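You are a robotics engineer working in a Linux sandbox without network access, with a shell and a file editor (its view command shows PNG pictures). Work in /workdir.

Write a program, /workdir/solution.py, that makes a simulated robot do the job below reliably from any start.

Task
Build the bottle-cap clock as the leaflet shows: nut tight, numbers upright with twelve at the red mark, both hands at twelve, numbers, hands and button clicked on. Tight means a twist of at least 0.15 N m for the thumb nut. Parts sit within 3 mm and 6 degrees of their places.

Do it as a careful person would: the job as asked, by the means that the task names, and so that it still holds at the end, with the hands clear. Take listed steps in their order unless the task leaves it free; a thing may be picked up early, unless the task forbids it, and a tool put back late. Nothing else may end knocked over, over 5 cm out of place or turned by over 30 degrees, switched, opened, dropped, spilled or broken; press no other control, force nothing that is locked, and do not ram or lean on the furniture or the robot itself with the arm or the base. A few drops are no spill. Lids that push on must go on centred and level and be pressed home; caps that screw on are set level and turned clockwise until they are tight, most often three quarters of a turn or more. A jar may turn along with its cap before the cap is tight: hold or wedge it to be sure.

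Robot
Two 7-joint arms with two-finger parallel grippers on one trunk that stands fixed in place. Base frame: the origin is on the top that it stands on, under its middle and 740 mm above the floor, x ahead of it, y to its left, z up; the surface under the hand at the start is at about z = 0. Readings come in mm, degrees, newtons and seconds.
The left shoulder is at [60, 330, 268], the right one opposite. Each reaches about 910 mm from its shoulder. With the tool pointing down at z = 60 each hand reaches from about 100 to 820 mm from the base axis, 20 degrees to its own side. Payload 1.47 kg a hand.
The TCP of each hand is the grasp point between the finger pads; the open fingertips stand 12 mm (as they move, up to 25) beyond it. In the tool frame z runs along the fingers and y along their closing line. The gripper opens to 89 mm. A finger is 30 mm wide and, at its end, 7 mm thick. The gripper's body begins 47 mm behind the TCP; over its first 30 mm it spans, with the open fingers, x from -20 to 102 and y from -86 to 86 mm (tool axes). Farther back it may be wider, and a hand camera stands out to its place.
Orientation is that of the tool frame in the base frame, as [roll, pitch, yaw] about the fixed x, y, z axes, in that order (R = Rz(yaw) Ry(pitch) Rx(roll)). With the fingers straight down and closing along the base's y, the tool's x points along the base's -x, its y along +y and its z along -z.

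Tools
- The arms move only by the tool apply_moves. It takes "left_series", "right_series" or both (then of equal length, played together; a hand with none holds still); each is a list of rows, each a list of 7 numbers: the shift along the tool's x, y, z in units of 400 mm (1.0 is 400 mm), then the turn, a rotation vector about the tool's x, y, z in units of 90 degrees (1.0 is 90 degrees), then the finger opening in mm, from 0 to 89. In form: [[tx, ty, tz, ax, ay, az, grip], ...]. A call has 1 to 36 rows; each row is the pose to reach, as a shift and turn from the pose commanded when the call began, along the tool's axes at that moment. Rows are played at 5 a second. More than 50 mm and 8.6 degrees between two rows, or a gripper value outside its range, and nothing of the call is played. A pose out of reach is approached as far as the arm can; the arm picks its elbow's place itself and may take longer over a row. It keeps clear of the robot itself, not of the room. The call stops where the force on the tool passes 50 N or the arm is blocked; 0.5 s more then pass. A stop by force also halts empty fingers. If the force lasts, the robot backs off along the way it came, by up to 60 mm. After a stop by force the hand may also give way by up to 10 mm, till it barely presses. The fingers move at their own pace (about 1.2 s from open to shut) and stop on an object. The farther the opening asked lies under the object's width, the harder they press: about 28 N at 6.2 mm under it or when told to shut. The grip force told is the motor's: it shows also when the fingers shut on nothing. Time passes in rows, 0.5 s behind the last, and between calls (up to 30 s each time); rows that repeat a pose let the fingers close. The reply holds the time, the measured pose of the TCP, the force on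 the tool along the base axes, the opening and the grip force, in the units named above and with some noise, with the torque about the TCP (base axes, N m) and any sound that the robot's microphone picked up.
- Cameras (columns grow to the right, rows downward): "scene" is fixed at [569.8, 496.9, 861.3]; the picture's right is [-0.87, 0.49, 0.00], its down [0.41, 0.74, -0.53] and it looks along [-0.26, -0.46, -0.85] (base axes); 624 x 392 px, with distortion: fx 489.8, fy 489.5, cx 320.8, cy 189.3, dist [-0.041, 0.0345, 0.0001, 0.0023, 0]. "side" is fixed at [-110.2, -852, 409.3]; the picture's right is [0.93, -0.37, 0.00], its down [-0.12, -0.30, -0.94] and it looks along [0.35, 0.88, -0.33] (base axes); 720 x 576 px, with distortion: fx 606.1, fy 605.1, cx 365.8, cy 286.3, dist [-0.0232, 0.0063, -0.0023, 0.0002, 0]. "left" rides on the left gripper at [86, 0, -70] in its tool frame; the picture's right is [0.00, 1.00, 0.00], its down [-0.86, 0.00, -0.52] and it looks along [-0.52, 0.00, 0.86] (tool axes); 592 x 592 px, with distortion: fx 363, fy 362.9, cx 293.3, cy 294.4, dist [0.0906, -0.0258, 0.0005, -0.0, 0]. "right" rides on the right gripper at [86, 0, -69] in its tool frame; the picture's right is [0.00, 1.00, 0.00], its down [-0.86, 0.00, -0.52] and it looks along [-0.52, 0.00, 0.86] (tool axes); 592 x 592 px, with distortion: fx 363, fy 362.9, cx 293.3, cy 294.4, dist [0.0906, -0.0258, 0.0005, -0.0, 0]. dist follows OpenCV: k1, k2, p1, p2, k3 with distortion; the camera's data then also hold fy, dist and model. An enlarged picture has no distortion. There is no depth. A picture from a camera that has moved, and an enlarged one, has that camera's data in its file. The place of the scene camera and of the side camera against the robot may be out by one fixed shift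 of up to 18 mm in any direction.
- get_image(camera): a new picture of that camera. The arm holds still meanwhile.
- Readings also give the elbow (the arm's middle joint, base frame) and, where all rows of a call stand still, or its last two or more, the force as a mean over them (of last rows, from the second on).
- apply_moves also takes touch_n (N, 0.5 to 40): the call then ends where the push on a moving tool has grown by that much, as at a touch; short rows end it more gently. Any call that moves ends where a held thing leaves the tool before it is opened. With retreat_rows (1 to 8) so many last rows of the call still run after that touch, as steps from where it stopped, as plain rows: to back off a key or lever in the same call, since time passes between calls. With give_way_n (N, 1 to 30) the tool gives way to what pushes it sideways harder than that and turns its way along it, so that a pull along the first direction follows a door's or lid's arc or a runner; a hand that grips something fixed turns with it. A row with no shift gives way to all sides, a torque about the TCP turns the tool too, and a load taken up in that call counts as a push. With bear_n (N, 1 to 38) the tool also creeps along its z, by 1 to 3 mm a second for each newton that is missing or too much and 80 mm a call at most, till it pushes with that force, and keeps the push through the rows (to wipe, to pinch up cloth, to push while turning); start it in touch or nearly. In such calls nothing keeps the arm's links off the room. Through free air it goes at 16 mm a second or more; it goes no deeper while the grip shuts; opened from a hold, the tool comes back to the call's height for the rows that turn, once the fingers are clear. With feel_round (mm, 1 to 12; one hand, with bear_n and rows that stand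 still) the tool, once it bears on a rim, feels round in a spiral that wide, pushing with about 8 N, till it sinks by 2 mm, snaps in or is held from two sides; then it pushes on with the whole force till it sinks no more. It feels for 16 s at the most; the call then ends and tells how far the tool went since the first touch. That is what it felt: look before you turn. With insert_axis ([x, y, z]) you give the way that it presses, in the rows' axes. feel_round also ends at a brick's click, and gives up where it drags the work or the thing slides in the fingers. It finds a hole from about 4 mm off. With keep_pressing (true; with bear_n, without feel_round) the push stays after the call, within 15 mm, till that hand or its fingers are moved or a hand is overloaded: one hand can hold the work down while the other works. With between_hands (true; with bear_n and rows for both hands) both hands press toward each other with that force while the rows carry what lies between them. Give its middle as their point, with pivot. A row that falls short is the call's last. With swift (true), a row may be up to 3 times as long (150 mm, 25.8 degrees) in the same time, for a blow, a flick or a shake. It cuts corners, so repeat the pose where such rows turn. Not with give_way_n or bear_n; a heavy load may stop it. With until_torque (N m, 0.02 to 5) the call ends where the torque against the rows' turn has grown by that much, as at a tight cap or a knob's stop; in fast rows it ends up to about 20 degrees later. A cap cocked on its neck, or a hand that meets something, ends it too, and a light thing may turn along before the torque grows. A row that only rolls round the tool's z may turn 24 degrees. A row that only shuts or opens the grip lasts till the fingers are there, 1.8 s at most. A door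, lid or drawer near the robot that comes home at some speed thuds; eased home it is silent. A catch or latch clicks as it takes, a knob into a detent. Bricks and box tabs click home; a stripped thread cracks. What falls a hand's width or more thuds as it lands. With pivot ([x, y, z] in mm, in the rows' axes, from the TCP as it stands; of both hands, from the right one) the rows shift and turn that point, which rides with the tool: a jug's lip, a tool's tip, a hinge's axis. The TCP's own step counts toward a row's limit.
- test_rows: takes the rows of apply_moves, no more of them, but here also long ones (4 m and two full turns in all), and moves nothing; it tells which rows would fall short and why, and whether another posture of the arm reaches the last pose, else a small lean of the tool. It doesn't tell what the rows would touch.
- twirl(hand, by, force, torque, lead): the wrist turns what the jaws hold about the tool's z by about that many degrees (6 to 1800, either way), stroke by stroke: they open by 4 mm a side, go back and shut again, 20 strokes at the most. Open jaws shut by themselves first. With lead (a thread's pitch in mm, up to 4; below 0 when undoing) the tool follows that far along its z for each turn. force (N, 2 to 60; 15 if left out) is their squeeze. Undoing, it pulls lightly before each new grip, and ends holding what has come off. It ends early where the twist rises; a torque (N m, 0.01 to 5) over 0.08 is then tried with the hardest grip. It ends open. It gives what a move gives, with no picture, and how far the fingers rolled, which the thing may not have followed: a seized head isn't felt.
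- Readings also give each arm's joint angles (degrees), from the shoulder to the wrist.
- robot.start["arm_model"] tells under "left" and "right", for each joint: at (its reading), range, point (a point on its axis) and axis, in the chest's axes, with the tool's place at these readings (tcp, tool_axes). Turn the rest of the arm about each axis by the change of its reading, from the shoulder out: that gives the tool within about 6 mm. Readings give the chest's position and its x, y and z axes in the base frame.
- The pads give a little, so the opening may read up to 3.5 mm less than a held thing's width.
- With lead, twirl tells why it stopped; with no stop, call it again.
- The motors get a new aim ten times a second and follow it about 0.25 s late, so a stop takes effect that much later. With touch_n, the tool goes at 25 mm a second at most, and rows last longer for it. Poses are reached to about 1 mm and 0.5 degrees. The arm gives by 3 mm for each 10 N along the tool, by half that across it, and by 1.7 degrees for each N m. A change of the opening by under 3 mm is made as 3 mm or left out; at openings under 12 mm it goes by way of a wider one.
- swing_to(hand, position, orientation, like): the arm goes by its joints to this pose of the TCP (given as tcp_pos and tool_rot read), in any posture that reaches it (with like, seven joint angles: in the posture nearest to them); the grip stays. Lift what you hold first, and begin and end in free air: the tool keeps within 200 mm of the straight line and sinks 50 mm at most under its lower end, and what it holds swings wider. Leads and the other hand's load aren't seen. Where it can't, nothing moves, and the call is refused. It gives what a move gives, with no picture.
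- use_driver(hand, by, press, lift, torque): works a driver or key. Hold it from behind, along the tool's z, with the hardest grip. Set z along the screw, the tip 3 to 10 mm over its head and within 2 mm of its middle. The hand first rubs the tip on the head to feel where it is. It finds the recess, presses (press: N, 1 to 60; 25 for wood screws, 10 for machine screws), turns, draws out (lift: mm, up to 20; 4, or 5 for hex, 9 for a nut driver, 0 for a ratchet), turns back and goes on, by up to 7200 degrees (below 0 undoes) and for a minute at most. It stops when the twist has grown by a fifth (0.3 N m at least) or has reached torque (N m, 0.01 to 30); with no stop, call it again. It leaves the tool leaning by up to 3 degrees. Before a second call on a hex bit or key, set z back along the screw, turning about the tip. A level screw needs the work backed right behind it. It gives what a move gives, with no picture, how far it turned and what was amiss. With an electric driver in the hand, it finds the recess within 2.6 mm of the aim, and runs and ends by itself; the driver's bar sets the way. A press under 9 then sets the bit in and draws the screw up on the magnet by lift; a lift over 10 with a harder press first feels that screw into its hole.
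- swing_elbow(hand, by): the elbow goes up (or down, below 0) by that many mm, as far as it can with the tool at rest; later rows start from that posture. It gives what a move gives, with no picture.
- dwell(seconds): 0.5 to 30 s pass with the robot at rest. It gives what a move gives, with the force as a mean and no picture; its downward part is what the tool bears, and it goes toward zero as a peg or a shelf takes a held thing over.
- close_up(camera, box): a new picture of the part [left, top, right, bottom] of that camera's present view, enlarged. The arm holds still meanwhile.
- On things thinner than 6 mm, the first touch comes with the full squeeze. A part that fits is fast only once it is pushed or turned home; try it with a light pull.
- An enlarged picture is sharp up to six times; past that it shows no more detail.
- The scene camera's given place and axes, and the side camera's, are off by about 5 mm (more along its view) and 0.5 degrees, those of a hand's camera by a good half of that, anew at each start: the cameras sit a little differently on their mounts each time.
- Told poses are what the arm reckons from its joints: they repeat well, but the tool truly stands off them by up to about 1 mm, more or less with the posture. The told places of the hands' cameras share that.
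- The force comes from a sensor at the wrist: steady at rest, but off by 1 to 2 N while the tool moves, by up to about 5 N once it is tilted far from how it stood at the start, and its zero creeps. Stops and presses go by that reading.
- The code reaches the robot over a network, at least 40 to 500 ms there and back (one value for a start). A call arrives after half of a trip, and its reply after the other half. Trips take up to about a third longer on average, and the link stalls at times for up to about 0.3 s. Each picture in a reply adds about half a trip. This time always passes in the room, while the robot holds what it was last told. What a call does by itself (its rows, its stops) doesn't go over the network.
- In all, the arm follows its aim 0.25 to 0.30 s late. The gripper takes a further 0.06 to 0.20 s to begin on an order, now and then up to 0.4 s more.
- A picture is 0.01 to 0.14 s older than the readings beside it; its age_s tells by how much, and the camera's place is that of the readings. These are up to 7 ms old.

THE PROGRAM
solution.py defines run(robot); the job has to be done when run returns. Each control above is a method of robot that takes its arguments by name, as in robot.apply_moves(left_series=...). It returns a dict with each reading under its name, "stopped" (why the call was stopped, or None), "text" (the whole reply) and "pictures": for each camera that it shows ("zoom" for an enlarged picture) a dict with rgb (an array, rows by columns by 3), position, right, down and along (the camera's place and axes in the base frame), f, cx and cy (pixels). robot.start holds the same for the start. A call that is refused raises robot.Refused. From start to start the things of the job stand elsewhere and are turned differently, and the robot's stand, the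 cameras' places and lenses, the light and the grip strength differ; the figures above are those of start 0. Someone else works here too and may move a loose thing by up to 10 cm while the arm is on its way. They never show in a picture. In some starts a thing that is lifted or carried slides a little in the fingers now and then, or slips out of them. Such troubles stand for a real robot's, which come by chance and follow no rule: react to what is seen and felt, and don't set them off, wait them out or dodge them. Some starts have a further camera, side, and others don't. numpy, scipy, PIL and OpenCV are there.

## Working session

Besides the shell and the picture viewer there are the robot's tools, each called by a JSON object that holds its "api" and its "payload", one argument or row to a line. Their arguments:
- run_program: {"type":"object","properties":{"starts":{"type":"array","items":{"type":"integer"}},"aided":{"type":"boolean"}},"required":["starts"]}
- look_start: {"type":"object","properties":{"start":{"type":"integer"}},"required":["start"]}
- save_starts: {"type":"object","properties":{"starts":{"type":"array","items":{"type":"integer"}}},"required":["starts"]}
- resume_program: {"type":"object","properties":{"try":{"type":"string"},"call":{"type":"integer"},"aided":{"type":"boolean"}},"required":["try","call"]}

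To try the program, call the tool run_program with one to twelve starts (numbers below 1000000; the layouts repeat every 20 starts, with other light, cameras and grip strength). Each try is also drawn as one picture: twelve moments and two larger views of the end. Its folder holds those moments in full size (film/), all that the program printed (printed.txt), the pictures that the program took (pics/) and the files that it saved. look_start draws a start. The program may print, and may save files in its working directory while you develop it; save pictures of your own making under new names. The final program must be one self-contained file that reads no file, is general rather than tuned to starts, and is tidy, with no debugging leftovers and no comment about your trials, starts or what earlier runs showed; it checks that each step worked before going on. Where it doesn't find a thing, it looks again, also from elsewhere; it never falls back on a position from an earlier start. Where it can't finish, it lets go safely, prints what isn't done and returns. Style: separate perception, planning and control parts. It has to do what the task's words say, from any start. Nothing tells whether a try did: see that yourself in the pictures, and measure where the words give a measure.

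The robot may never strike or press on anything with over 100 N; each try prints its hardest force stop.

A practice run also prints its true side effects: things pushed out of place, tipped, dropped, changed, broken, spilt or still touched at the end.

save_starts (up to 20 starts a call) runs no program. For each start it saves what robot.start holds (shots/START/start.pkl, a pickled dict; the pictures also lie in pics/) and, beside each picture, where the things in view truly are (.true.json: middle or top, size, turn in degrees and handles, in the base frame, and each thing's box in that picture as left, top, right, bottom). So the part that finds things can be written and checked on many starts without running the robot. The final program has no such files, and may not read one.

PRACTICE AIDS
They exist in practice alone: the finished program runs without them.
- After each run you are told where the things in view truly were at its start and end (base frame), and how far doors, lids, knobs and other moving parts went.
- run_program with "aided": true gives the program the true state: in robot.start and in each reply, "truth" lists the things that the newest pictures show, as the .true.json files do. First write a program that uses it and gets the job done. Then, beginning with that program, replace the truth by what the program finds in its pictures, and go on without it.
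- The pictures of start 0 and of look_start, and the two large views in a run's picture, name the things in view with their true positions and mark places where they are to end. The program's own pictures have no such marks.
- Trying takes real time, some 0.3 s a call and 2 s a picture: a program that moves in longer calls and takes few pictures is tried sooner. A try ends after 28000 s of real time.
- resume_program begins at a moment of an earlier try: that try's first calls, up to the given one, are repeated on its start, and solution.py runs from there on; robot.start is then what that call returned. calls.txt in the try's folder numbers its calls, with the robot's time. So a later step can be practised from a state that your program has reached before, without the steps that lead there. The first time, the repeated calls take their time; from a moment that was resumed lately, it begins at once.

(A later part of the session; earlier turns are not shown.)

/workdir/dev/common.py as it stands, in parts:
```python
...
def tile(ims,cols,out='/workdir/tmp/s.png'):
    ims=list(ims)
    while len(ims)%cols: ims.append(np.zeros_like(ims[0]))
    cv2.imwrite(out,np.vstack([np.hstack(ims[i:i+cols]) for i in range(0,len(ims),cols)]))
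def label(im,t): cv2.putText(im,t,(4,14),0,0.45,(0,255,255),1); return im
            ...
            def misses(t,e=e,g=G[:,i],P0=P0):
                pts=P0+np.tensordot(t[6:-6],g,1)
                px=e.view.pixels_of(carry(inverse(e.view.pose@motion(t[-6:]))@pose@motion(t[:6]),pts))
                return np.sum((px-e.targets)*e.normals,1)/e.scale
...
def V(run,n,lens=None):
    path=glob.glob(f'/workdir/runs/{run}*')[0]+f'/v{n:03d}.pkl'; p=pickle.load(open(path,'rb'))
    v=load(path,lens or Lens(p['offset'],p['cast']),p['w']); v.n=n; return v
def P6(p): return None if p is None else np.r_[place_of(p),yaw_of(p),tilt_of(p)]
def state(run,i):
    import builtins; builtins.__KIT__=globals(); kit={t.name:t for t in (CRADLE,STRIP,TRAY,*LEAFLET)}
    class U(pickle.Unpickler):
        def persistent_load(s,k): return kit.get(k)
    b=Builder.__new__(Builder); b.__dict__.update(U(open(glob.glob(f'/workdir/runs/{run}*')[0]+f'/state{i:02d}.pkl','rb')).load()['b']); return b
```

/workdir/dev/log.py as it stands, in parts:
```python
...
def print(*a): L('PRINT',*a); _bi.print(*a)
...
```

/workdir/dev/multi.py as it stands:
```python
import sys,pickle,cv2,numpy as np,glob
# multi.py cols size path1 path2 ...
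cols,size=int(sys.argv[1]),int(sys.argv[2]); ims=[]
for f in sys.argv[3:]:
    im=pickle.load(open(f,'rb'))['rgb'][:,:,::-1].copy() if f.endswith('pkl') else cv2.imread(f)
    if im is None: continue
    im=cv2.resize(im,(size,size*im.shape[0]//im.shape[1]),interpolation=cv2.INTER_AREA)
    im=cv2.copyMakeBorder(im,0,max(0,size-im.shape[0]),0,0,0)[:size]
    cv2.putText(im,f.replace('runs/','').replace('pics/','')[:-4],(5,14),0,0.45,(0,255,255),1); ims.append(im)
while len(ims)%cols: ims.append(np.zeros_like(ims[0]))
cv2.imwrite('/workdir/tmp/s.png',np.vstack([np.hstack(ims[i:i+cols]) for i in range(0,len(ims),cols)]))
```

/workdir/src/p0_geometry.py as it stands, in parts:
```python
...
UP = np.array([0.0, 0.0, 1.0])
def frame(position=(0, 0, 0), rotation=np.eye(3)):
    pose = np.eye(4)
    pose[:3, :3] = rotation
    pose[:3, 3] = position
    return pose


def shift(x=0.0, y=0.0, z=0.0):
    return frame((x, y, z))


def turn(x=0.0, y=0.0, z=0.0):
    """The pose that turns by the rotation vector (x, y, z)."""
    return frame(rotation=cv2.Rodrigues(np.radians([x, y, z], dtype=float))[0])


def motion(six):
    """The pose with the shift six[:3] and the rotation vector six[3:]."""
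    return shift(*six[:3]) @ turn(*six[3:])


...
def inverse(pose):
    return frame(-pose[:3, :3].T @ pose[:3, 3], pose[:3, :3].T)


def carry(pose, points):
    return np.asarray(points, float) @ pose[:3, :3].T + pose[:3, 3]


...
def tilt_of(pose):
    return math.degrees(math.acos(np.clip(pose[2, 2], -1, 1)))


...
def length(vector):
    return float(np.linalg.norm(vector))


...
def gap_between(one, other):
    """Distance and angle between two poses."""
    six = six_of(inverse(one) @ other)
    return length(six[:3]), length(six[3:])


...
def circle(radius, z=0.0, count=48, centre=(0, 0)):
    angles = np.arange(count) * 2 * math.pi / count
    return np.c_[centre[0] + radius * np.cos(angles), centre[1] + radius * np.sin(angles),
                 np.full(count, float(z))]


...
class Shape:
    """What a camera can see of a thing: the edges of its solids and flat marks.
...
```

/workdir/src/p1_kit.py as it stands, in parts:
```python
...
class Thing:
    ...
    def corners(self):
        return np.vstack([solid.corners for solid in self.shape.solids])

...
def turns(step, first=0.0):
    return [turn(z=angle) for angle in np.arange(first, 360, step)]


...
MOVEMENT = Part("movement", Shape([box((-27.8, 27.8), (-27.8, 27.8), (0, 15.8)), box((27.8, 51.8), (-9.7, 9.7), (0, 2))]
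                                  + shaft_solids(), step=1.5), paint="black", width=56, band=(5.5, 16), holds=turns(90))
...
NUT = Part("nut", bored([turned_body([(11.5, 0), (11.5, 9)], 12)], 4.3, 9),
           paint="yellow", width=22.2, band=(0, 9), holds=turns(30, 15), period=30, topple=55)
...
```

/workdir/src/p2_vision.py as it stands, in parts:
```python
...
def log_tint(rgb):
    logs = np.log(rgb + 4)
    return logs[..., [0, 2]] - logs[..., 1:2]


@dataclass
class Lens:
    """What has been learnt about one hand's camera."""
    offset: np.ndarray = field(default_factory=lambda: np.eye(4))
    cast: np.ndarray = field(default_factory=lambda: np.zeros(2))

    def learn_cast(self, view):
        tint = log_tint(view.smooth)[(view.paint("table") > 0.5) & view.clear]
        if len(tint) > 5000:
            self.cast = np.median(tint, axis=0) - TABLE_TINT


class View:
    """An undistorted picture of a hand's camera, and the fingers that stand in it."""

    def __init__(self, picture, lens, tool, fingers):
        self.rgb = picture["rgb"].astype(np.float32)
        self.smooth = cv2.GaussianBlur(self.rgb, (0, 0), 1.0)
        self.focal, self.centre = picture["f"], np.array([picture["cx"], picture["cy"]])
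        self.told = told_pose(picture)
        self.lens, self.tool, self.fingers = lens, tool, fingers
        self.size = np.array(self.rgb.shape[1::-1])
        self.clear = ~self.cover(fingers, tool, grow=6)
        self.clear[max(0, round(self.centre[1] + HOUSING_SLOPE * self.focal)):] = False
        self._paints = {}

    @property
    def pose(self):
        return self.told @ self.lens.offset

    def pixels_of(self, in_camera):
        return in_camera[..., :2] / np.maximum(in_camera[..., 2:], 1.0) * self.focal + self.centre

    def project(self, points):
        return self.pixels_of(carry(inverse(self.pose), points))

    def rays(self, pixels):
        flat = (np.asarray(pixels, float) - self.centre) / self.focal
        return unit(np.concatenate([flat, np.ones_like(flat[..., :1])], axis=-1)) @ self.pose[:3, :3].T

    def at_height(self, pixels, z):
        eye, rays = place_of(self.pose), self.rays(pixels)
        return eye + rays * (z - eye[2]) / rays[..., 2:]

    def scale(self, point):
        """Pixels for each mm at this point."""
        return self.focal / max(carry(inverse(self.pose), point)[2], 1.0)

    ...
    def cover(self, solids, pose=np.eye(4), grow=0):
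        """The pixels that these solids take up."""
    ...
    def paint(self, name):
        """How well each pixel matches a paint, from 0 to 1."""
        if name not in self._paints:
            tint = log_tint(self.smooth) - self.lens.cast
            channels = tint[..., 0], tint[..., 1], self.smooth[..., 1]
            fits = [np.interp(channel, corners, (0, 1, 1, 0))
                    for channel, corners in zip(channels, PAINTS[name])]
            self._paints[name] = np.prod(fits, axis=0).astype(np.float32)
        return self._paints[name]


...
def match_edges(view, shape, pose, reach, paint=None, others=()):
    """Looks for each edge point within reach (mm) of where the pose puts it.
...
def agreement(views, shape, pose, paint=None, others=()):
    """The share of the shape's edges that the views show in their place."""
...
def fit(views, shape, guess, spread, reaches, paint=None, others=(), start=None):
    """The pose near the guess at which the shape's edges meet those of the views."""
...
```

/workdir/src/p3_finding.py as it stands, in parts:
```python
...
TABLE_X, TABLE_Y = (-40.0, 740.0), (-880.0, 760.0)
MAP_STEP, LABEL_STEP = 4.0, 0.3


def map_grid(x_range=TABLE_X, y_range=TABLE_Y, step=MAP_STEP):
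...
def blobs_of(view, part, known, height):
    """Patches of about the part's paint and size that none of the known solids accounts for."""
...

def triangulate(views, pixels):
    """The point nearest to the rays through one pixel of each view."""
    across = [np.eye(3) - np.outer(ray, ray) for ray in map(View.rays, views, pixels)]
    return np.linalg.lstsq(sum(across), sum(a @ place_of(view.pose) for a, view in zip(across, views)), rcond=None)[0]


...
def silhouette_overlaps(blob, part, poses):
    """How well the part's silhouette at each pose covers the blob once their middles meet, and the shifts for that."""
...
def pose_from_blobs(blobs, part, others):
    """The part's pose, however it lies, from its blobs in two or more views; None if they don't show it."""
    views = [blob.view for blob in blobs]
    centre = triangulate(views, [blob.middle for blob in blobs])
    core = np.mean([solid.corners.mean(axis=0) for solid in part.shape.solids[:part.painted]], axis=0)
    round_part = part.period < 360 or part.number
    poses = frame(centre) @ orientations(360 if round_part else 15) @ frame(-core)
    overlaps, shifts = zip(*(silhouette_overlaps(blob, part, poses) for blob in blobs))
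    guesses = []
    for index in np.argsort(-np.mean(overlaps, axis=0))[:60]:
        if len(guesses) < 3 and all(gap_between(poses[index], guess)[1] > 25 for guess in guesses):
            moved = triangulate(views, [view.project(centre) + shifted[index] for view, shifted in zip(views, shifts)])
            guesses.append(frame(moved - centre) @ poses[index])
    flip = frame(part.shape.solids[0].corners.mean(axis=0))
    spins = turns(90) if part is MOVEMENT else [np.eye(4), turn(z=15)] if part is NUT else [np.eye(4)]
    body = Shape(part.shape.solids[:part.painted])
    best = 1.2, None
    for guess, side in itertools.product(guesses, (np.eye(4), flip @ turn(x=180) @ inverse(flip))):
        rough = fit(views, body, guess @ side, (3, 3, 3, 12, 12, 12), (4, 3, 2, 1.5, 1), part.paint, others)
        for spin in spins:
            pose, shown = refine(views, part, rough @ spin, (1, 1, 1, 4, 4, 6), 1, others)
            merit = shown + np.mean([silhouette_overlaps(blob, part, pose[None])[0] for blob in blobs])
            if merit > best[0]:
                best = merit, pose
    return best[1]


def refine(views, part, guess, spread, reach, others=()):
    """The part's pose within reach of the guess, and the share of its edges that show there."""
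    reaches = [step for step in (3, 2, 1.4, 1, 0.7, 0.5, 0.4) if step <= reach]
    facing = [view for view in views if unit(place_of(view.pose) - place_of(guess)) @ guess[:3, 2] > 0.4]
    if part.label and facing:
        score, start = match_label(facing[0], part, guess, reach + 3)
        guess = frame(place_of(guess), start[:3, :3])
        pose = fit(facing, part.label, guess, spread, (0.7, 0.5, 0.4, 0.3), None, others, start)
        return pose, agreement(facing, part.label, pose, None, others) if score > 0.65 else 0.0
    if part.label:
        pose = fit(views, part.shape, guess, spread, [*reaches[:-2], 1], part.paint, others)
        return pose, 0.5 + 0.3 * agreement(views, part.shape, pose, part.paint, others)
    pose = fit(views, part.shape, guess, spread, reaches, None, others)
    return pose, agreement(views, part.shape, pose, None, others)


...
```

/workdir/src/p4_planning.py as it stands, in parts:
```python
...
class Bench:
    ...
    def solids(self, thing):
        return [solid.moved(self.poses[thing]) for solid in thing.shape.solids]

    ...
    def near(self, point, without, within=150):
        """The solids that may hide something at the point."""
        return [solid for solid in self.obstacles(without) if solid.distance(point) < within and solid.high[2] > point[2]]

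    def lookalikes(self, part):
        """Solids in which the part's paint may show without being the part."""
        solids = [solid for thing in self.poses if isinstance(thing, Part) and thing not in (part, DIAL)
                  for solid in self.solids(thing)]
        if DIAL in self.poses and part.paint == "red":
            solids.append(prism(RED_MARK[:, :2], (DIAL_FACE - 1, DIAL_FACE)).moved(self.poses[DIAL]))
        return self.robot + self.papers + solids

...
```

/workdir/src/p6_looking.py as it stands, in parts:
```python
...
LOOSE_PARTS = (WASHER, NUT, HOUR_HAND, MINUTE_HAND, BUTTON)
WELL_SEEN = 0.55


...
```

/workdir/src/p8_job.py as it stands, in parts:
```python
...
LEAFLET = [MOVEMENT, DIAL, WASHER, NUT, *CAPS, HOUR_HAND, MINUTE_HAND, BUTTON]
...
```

View /workdir/tmp/s.png

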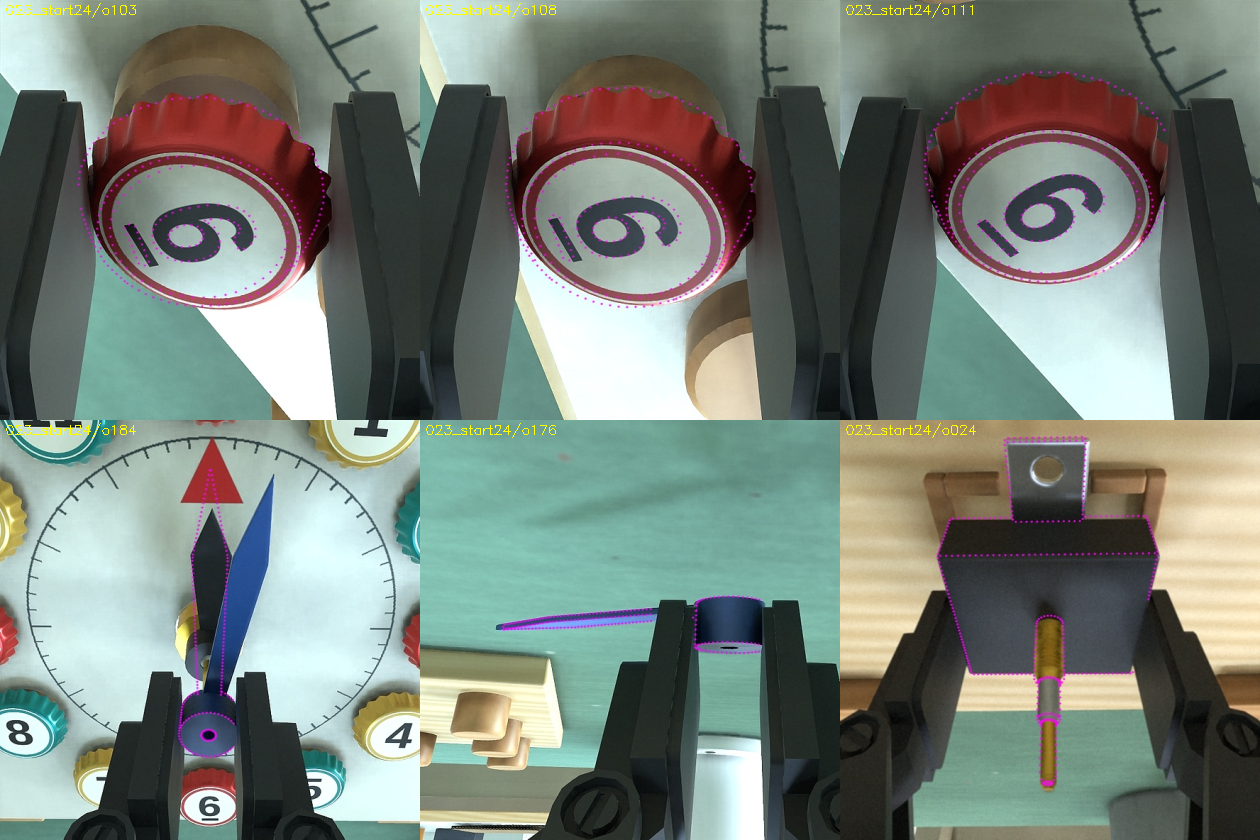

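```bash
cd /workdir && cat > tmp/b1.py <<'E'
exec(open('dev/common.py').read())
def stats(view,blob,part):
    m=np.zeros(view.size[::-1],np.uint8); cv2.fillPoly(m,[blob.outline],1)
    pur=view.paint(part.paint)[m>0].mean()
    logs=np.log(view.smooth+20); g=np.sqrt(sum(np.gradient(logs,axis=a)**2 for a in (0,1)).sum(2))
    g=cv2.dilate(g,np.ones((3,3)))
    return pur,np.percentile(g[blob.outline[:,1],blob.outline[:,0]],[25,50]),len(blob.outline)**2/m.sum()/12.6
for run in ['023_start20','023_start23','023_start24','023_start26','023_start27','023_start37','018']:
    b=state(run,1)
    print(run)
    for i,v in enumerate(b.overviews):
        for blob in blobs_of(v,MOVEMENT,b.bench.lookalikes(MOVEMENT),12):
            print('  ',i,v.at_height(blob.middle,12).round(),*stats(v,blob,MOVEMENT))
b=state('023_start24',4)
for part in LOOSE_PARTS:
    print(part.name)
    b.bench.poses.pop(part,None)
    for i,v in enumerate(b.overviews):
        for blob in blobs_of(v,part,b.bench.lookalikes(part),12):
            print('  ',i,v.at_height(blob.middle,12).round(),*stats(v,blob,part))
E
python3 tmp/b1.py; python3 dev/multi.py 3 420 runs/023_start24/v04[234].pkl
```

```text
023_start20
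   0 [ 87. 158.  12.] 0.9076596 [0.11 0.25] 1.3980215304044226
   0 [409. 747.  12.] 0.56379396 [0.01 0.01] 3.4890774791764896
   0 [360. 179.  12.] 0.6672407 [0.1  0.14] 32.16344174557431
   1 [ 87. 154.  12.] 0.9239952 [0.11 0.13] 1.3000396825396827
023_start23
   0 [125. 171.  12.] 0.8541976 [0.17 0.21] 1.1885318344115672
   1 [126. 171.  12.] 0.87735623 [0.2  0.24] 0.863238377111851
   2 [ 494. -741.   12.] 0.7248349 [0.05 0.09] 17.820507273028856
023_start24
   0 [115.  59.  12.] 0.9714988 [0.21 0.25] 1.6952236816027964
   1 [112.  57.  12.] 0.7636509 [0.06 0.13] 1.0396002960769801
023_start26
   0 [198. 380.  12.] 0.88216585 [0.13 0.16] 0.9599730388344481
   1 [196. 382.  12.] 0.85220206 [0.17 0.29] 1.4614507146212172
   1 [415. 313.  12.] 0.96179575 [0.03 0.14] 2.086606120111275
   2 [ 545. -523.   12.] 0.67413545 [0.02 0.04] 1.2960240318730887
023_start27
   0 [430. 114.  12.] 0.9661637 [0.01 0.35] 8.940748381181594
   0 [486. 432.  12.] 0.6367681 [0.15 0.17] 7.2625438657649495
   1 [ 116. -118.   12.] 0.7194866 [0.08 0.34] 4.884957895521276
   1 [ 453. -153.   12.] 0.9708165 [0.01 0.33] 5.994282411707639
   1 [413. 305.  12.] 0.97441095 [0.01 0.28] 2.1410736579275906
   2 [ 106. -126.   12.] 0.9564081 [0.29 0.33] 2.160571727709537
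023_start37
   0 [ 86. 162.  12.] 0.89620817 [0.15 0.24] 1.989394382032419
   1 [ 79. 160.  12.] 0.8968134 [0.13 0.18] 1.0202400564838787
   2 [ 463. -657.   12.] 0.96159464 [0.02 0.23] 1.98489010989011
018
   0 [163.  30.  12.] 0.86312467 [0.16 0.26] 1.6023544473449955
   1 [160.  12.  12.] 0.9382433 [0.06 0.18] 1.6706409422646147
   2 [365. -96.  12.] 0.9832397 [0.07 0.47] 1.7928858290304073
washer
   0 [383. 497.  12.] 0.5368665 [0.01 0.02] 2.0827171448289463
   0 [183. 797.  12.] 0.5375281 [0.01 0.01] 4.522667580221537
   1 [ 460. -119.   12.] 0.41875023 [0.05 0.07] 0.7256235827664399
   1 [-35. 323.  12.] 0.98327523 [0.18 0.28] 1.073015873015873
   1 [ -37. -330.   12.] 0.97960955 [0.15 0.2 ] 1.1365430149960538
   1 [ 98. 272.  12.] 0.8226389 [0.27 0.28] 7.1153439153439155
   1 [  12. -287.   12.] 0.9137541 [0.38 0.41] 2.8990715783168617
   1 [466. 398.  12.] 0.52118444 [0.01 0.01] 1.1740041928721174
nut
   1 [ 522. -155.   12.] 0.97492445 [0.17 0.27] 0.9200875752599891
   2 [ 521. -155.   12.] 0.9592311 [0.28 0.37] 0.9242191500256016
hour hand
   0 [276. -28.  12.] 0.7786403 [0.12 0.19] 3.351333660612011
   1 [249. -28.  12.] 0.72313064 [0.21 0.3 ] 9.988874054294616
   1 [123. 307.  12.] 0.7752325 [0.31 0.35] 14.25925925925926
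   1 [359. 298.  12.] 0.683531 [0.54 0.57] 15.868131868131867
   1 [ 279. -212.   12.] 0.6919526 [0.24 0.29] 6.744730679156908
   2 [ 425. -192.   12.] 0.93377906 [0.24 0.26] 1.051948051948052
   3 [ 438. -186.   12.] 0.95067513 [0.43 0.56] 1.172077922077922
minute hand
   2 [ 553. -238.   12.] 0.8821682 [0.18 0.33] 0.873015873015873
   3 [ 561. -255.   12.] 0.9433809 [0.14 0.21] 3.0607039888477017
button
   0 [455. 362.  12.] 0.9433994 [0.44 0.46] 0.8508403361344539
   1 [ 479. -359.   12.] 0.9438482 [0.21 0.26] 0.7714285714285715
   1 [457. 381.  12.] 0.9376168 [0.43 0.45] 0.8523592085235921
   2 [ 480. -356.   12.] 0.9412655 [0.23 0.25] 0.6926406926406926
   3 [ 487. -355.   12.] 0.9700936 [0.28 0.33] 0.6837606837606838
```

View /workdir/tmp/s.png

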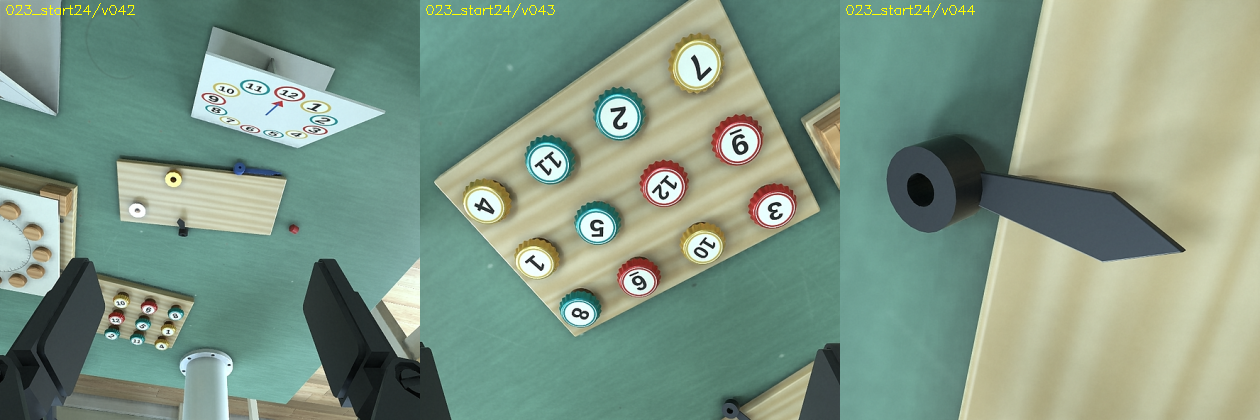

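```bash
cd /workdir && cat > tmp/b2.py <<'E'
exec(open('dev/common.py').read())
v=V('023_start24',42); print(v.lens.cast)
for name,p in (('washer',(457+8,-112.8,22)),('washer',(457-8,-112.8,22)),('nut',(520+8,-153,19)),('nut',(520,-153+8,19)),('strip',(490,-200,10)),('table',(400,-330,0))):
    x,y=v.project(np.array(p,float)).round().astype(int); print(name,v.smooth[y,x],log_tint(v.smooth[y,x])-v.lens.cast)
E
python3 tmp/b2.py; ls shots | wc -l; ls shots | head -50 | tr '\n' ' '; ls runs | tr '\n' ' '
```

```text
[-0.15  0.09]
washer [252.56 253.97 254.41] [ 0.14 -0.09]
washer [253.49 254.75 254.64] [ 0.14 -0.09]
nut [252.   252.93 164.21] [ 0.14 -0.52]
nut [252.54 253.84 177.08] [ 0.14 -0.45]
strip [210.4  216.67 193.73] [ 0.12 -0.2 ]
table [105.64 154.24 141.92] [-0.22 -0.17]
20
0 1 10 11 12 13 14 15 16 17 18 19 2 3 4 5 6 7 8 9 002_start0 003_start0 004_start1 004_start10 004_start2 004_start3 004_start4 004_start5 004_start6 004_start7 004_start8 004_start9 005_start11 005_start12 005_start13 005_start14 005_start15 005_start16 005_start17 005_start18 005_start19 006_start0 007_start5 008_start5 009_start5 010_start5 011_start5 012_start5 013_start5 014_start5 015_start5 016_start5 017_start5 018_start5 019_start5 020_start5 021_start5 022_start5 023_start20 023_start23 023_start24 023_start26 023_start27 023_start37 
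```

```bash
cd /workdir && cp -r src src_v1 && python3 - <<'E'
import re
def sub(path,old,new,count=1):
    s=open(path).read(); assert s.count(old)>=1,(path,old); open(path,'w').write(s.replace(old,new,count))
sub('src/p2_vision.py','''            tint = log_tint(self.smooth) - self.lens.cast
''','''            glare = np.interp(self.smooth[..., :2].min(axis=2, keepdims=True), (235, 250), (0, 1))
            tint = (log_tint(self.smooth) - self.lens.cast * (1 - glare)) * (1 + 0.9 * glare)
''')
sub('src/p2_vision.py','"""How well each pixel matches a paint, from 0 to 1."""','"""How well each pixel matches a paint, from 0 to 1; glare washes out both a tint and the camera\'s cast."""')
s=open('src/p3_finding.py').read()
a=s.index('@dataclass\nclass Blob'); b=s.index('def triangulate')
s=s[:a]+'''@dataclass
class Blob:
    """A patch of a part's paint in one view, and how much it looks like the part."""
    view: View
    outline: np.ndarray
    middle: np.ndarray
    merit: float


def blobs_of(view, part, known, height):
    """Patches of about the part's paint and size that none of the known solids accounts for."""
    open_view = view.clear & ~view.cover(known, grow=3)
    gap = max(1, round(0.5 * view.scale(view.at_height(view.size / 2, height))))
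    mask = cv2.morphologyEx(((view.paint(part.paint) > 0.5) & open_view).astype(np.uint8), cv2.MORPH_CLOSE,
                            np.ones((2 * gap + 1, 2 * gap + 1)))
    slopes = np.gradient(np.log(view.smooth + 20), axis=(0, 1))
    sharp = ndimage.maximum_filter(np.sqrt(np.square(slopes).sum(axis=(0, 3))), 3) / 0.1
    sharp = np.minimum(sharp, 1) * ndimage.minimum_filter(open_view, 5, mode="constant")
    whole = sum(solid.hull.area for solid in part.shape.solids[:part.painted]) / 4
    blobs = []
    for outline in cv2.findContours(mask, cv2.RETR_EXTERNAL, cv2.CHAIN_APPROX_NONE)[0]:
        moments, outline = cv2.moments(outline), outline[:, 0]
        if moments["m00"] > 4:
            middle = np.array([moments["m10"], moments["m01"]]) / moments["m00"]
            point = view.at_height(middle, height)
            share = (moments["m00"] + len(outline) / 2) / view.scale(point) ** 2 / whole
            if 0.25 < share < 2.6 and TABLE_X[0] < point[0] < TABLE_X[1] and view.rays(middle)[2] < -0.4:
                solidity = moments["m00"] / cv2.contourArea(cv2.convexHull(outline))
                merit = sharp[outline[:, 1], outline[:, 0]].mean() ** 2 * min(solidity / 0.7, 1)
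                blobs.append(Blob(view, outline, middle, merit * math.exp(-math.log(share / 1.2) ** 2 / 2)))
    return blobs


'''+s[b:]
a=s.index('    guesses = []\n    for index in np.argsort'); b=s.index('def refine(')
s=s[:a]+'''    ranking = np.argsort(-np.mean(overlaps, axis=0))
    chosen = [next(index for index in ranking if tilt_of(poses[index]) < 1)]
    for index in ranking[:60]:
        if len(chosen) < 4 and all(gap_between(poses[index], poses[other])[1] > 25 for other in chosen[1:]):
            chosen.append(index)
    flip = frame(part.shape.solids[0].corners.mean(axis=0))
    spins = turns(90) if part is MOVEMENT else [np.eye(4), turn(z=15)] if part is NUT else [np.eye(4)]
    body = Shape(part.shape.solids[:part.painted])
    best = 1.2, None
    for (index, tipping), side in itertools.product(zip(chosen, (0, 12, 12, 12)),
                                                    (np.eye(4), flip @ turn(x=180) @ inverse(flip))):
        moved = triangulate(views, [view.project(centre) + shifted[index] for view, shifted in zip(views, shifts)])
        guess = frame(moved - centre) @ poses[index] @ side
        rough = fit(views, body, guess, (3, 3, 3, tipping, tipping, 12), (4, 3, 2, 1.5, 1), part.paint, others)
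        for spin in spins:
            pose, shown = refine(views, part, rough @ spin, (2, 2, 2, 4, 4, 6), 2 if part is MOVEMENT else 1, others)
            sunk = max(0, -2 - carry(pose, part.corners)[:, 2].min())
            merit = shown + np.mean([silhouette_overlaps(blob, part, pose[None])[0] for blob in blobs]) - sunk / 10
            if merit > best[0]:
                best = merit, pose
    return best[1]


def pose_in_fingers(view, part, guess, middle):
    """The pose of a held part, which may have slid about the middle of the grip, and the share of it that shows."""
    def refined(start):
        return refine([view], part, start, (1.5, 1.5, 0.5, 3, 3, 4), 2)

    pivot = frame(middle, view.tool[:3, :3])
    slides = [pivot @ motion(sign * step) @ inverse(pivot)
              for step in np.diag((4, 0, 3, 9, 9, 9)) if step.any() for sign in (1, -1)]
    pose, shown = refined(guess)
    for _ in range(4):
        if shown > PLAINLY_SEEN and max(gap_between(guess, pose)) < 2.5:
            break
        guess, before = pose, shown
        pose, shown = max((refined(slide @ pose) for slide in [np.eye(4), *slides]), key=lambda found: found[1])
        if shown < before + 0.02:
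            break
    return pose, shown


'''+s[b:]
s=s.replace('MAP_STEP, LABEL_STEP = 4.0, 0.3\n','MAP_STEP, LABEL_STEP = 4.0, 0.3\nWELL_SEEN, PLAINLY_SEEN = 0.55, 0.9  # shares of a part\'s edges\n')
open('src/p3_finding.py','w').write(s)
sub('src/p6_looking.py','WELL_SEEN = 0.55\n','')
E
cat > tmp/b1.py <<'E'
exec(open('dev/common.py').read())
for run in ['023_start20','023_start23','023_start24','023_start26','023_start27','023_start37','018']:
    b=state(run,1)
    bl=sorted([x for v in b.overviews for x in blobs_of(v,MOVEMENT,b.bench.lookalikes(MOVEMENT),12)],key=lambda x:-x.merit)
    print(run,[(x.view.at_height(x.middle,12)[:2].round().tolist(),round(float(x.merit),2)) for x in bl])
b=state('023_start24',4)
for part in LOOSE_PARTS:
    b.bench.poses.pop(part,None)
    bl=sorted([x for v in b.overviews for x in blobs_of(v,part,b.bench.lookalikes(part),12)],key=lambda x:-x.merit)
    print(part.name,[(x.view.at_height(x.middle,12)[:2].round().tolist(),round(float(x.merit),2)) for x in bl])
E
python3 tmp/b1.py
cat > dev/reblob.py <<'E'
# re-run pose_from_blobs on logged cases:  reblob.py run-glob [part]
exec(open('/workdir/dev/common.py').read())
import time
kit={t.name:t for t in LEAFLET}
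for d in sorted(glob.glob('/workdir/runs/'+sys.argv[1]+'*')):
    run=os.path.basename(d); step=0
    for l in open(d+'/log.txt'):
        if l.startswith('STEP'): step=int(l.split()[1])
        m=re.match(r' > locate (.*) (\[.*\])',l)
        if m: point=np.array(eval(m[2]))
        m=re.match(r'  blobs (.*?) (\[.*?\]) (.*) cpu',l)
        if m and (len(sys.argv)<3 or sys.argv[2] in m[1]):
            part=kit[m[1]]; b=state(run,step); b.bench.poses.pop(part,None); blobs=[]
            for n in eval(m[2]):
                v=V(run,n); f=blobs_of(v,part,b.bench.lookalikes(part),point[2])
                if f: blobs.append(min(f,key=lambda x:length(x.middle-v.project(point))))
            t=time.time(); o=b.bench.near(point-5*UP,part); pose=pose_from_blobs(blobs,part,o) if len(blobs)>1 else None
            print(run,part.name,m[2],'was',m[3],'now',P6(pose),pose is not None and round(agreement([x.view for x in blobs],part.shape,pose,None,o),2),round(time.time()-t,1))
E
python3 dev/reblob.py 023
```

```text
023_start20 [([87.0, 154.0], 0.95), ([87.0, 158.0], 0.89), ([360.0, 179.0], 0.06), ([409.0, 747.0], 0.03)]
023_start23 [([126.0, 171.0], 1.0), ([125.0, 171.0], 0.99), ([494.0, -741.0], 0.16)]
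023_start24 [([115.0, 59.0], 0.89), ([112.0, 57.0], 0.69)]
023_start26 [([198.0, 380.0], 0.95), ([196.0, 382.0], 0.95), ([545.0, -523.0], 0.19), ([415.0, 313.0], 0.07)]
023_start27 [([106.0, -126.0], 0.97), ([116.0, -118.0], 0.38), ([486.0, 432.0], 0.35), ([430.0, 114.0], 0.1), ([453.0, -153.0], 0.09), ([413.0, 305.0], 0.05)]
023_start37 [([86.0, 162.0], 0.99), ([79.0, 160.0], 0.99), ([463.0, -657.0], 0.07)]
018 [([160.0, 12.0], 0.64), ([163.0, 30.0], 0.56), ([365.0, -96.0], 0.18)]
washer [([451.0, -112.0], 1.0), ([192.0, -602.0], 0.47), ([460.0, -119.0], 0.42), ([168.0, -601.0], 0.35), ([207.0, -767.0], 0.35), ([-37.0, -330.0], 0.26), ([-35.0, 323.0], 0.25), ([197.0, -788.0], 0.25), ([118.0, -810.0], 0.12), ([383.0, 497.0], 0.1), ([466.0, 398.0], 0.05), ([183.0, 797.0], 0.02), ([98.0, 272.0], 0.0), ([12.0, -287.0], 0.0)]
nut [([525.0, -155.0], 0.48), ([522.0, -155.0], 0.23), ([521.0, -155.0], 0.22)]
hour hand [([438.0, -186.0], 0.88), ([249.0, -28.0], 0.54), ([279.0, -212.0], 0.3), ([276.0, -28.0], 0.26), ([359.0, 298.0], 0.06), ([425.0, -192.0], 0.05), ([123.0, 307.0], 0.0)]
minute hand [([561.0, -255.0], 0.97), ([553.0, -238.0], 0.61)]
button [([479.0, -359.0], 0.93), ([457.0, 381.0], 0.91), ([455.0, 362.0], 0.88), ([480.0, -356.0], 0.87), ([487.0, -355.0], 0.86)]
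023_start20 movement [11, 12, 13] was [87.38, 155.26, 0.9, -10.33, 0.21] now [ 87.38 155.26   0.92 -10.33   0.21] 0.75 4.1
023_start23 movement [11, 12, 13] was [121.85, 174.73, 21.81, -130.87, 160.86] now [ 124.77  172.28   -0.01 -131.1     0.59] 0.57 4.2
023_start24 movement [15, 16, 17] was [118.46, 152.93, 0.21, -71.57, 0.23] now [118.46 152.93   0.22 -71.57   0.23] 0.74 3.8
023_start24 washer [44, 45, 46] was None now None False 0.8
023_start24 hour hand [50, 51, 52] was [429.96, -188.02, 3.62, 19.54, 32.47] now [ 429.96 -188.02    3.62   19.54   32.47] 0.73 1.4
023_start24 minute hand [53, 54, 55] was [553.38, -238.92, 5.8, -80.07, 47.37] now [ 553.37 -238.92    5.8   -80.07   47.38] 0.76 1.5
023_start24 button [56, 57, 58] was [480.78, -362.0, 5.97, -125.15, 90.67] now [ 480.78 -362.      5.97 -118.02   90.68] 0.83 0.7
023_start24 washer [70, 71, 72] was [456.98, -112.79, 22.22, -9.12, 179.75] now [ 456.98 -112.8    20.63   11.67    0.24] 0.76 1.0
023_start24 nut [81, 82, 83] was [520.0, -153.33, 19.27, 3.4, 179.58] now [ 520.02 -153.3    19.27    5.    179.6 ] 0.86 1.3
023_start24 cap 6 [114, 115, 116] was [262.95, 97.82, 41.24, 5.26, 1.22] now [262.95  97.82  41.24   5.26   1.23] 0.73 1.2
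023_start24 cap 6 [121, 122, 123] was [263.09, 99.03, 36.89, 1.38, 0.45] now [263.09  99.02  36.88   1.36   0.47] 0.7 1.2
023_start24 hour hand [163, 164, 165] was [359.89, -164.03, 0.3, -58.77, 0.31] now [ 359.89 -164.03    0.3   -58.77    0.31] 0.89 1.5
023_start24 minute hand [177, 178, 179] was [404.58, -302.56, 0.08, 123.65, 0.25] now [ 404.58 -302.56    0.08  123.65    0.25] 0.7 1.5
023_start24 minute hand [186, 187, 188] was [404.8, -302.88, -0.02, 111.92, 0.26] now [ 404.8  -302.88   -0.02  111.92    0.26] 0.87 1.4
023_start24 button [197, 198, 199] was [433.22, -379.48, -0.19, 130.59, 0.4] now [ 433.22 -379.48   -0.19  130.59    0.4 ] 0.85 0.6
023_start26 movement [11, 12, 13] was [196.62, 373.74, 15.83, -63.72, 179.52] now [196.47 373.87  -0.15  26.45   0.27] 0.66 4.4
023_start37 movement [11, 12, 13] was None now [140.45 158.24   0.37  72.66   0.12] 0.78 3.7
023_start37 movement [19, 20] was [147.43, 156.34, 11.9, -16.76, 160.16] now [141.86 158.52  -2.    72.74   0.93] 0.84 2.6
```

```bash
cd /workdir && cat >> dev/common.py <<'E'
def misfit(view,shape,pose,others=(),size=592,gain=1.3):
    im=np.clip(255*(view.rgb[:,:,::-1]/255)**(1/gain),0,255).astype(np.uint8).copy()
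    e=match_edges(view,shape,pose,0.6,None,others); ok=(np.abs(e.misses(inverse(view.pose)@pose))<max(0.3,1.5/e.scale))&(e.weights>0.1)
    for q,o,w in zip(view.project(carry(pose,e.points)),ok,e.weights): cv2.circle(im,(int(q[0]*16),int(q[1]*16)),18,(0,255,0) if o else (0,0,255) if w>0.1 else (255,0,0),-1,cv2.LINE_AA,4)
    return label(cv2.resize(im,(size,size),interpolation=cv2.INTER_AREA),'%.2f'%ok.mean())
E
cat > tmp/b3.py <<'E'
exec(open('dev/common.py').read())
ims=[]
for run,ns,g in (('023_start23',(11,12,13),(124.77,172.28,0,-131.1)),('023_start26',(11,12,13),(196.47,373.87,0,26.45))):
    vs=[V(run,n) for n in ns]; pose,sh=refine(vs,MOVEMENT,shift(*g[:3])@turn(z=g[3]),(1,1,1,1,1,1),1); print(P6(pose),sh)
    ims+=[misfit(v,MOVEMENT.shape,pose,size=480) for v in vs]
tile(ims,3)
E
python3 tmp/b3.py
```

```text
[ 124.78  172.3    -0.02 -131.08    0.55] 0.5646964856230032
[196.47 373.87  -0.15  26.45   0.27] 0.6557620817843867
```

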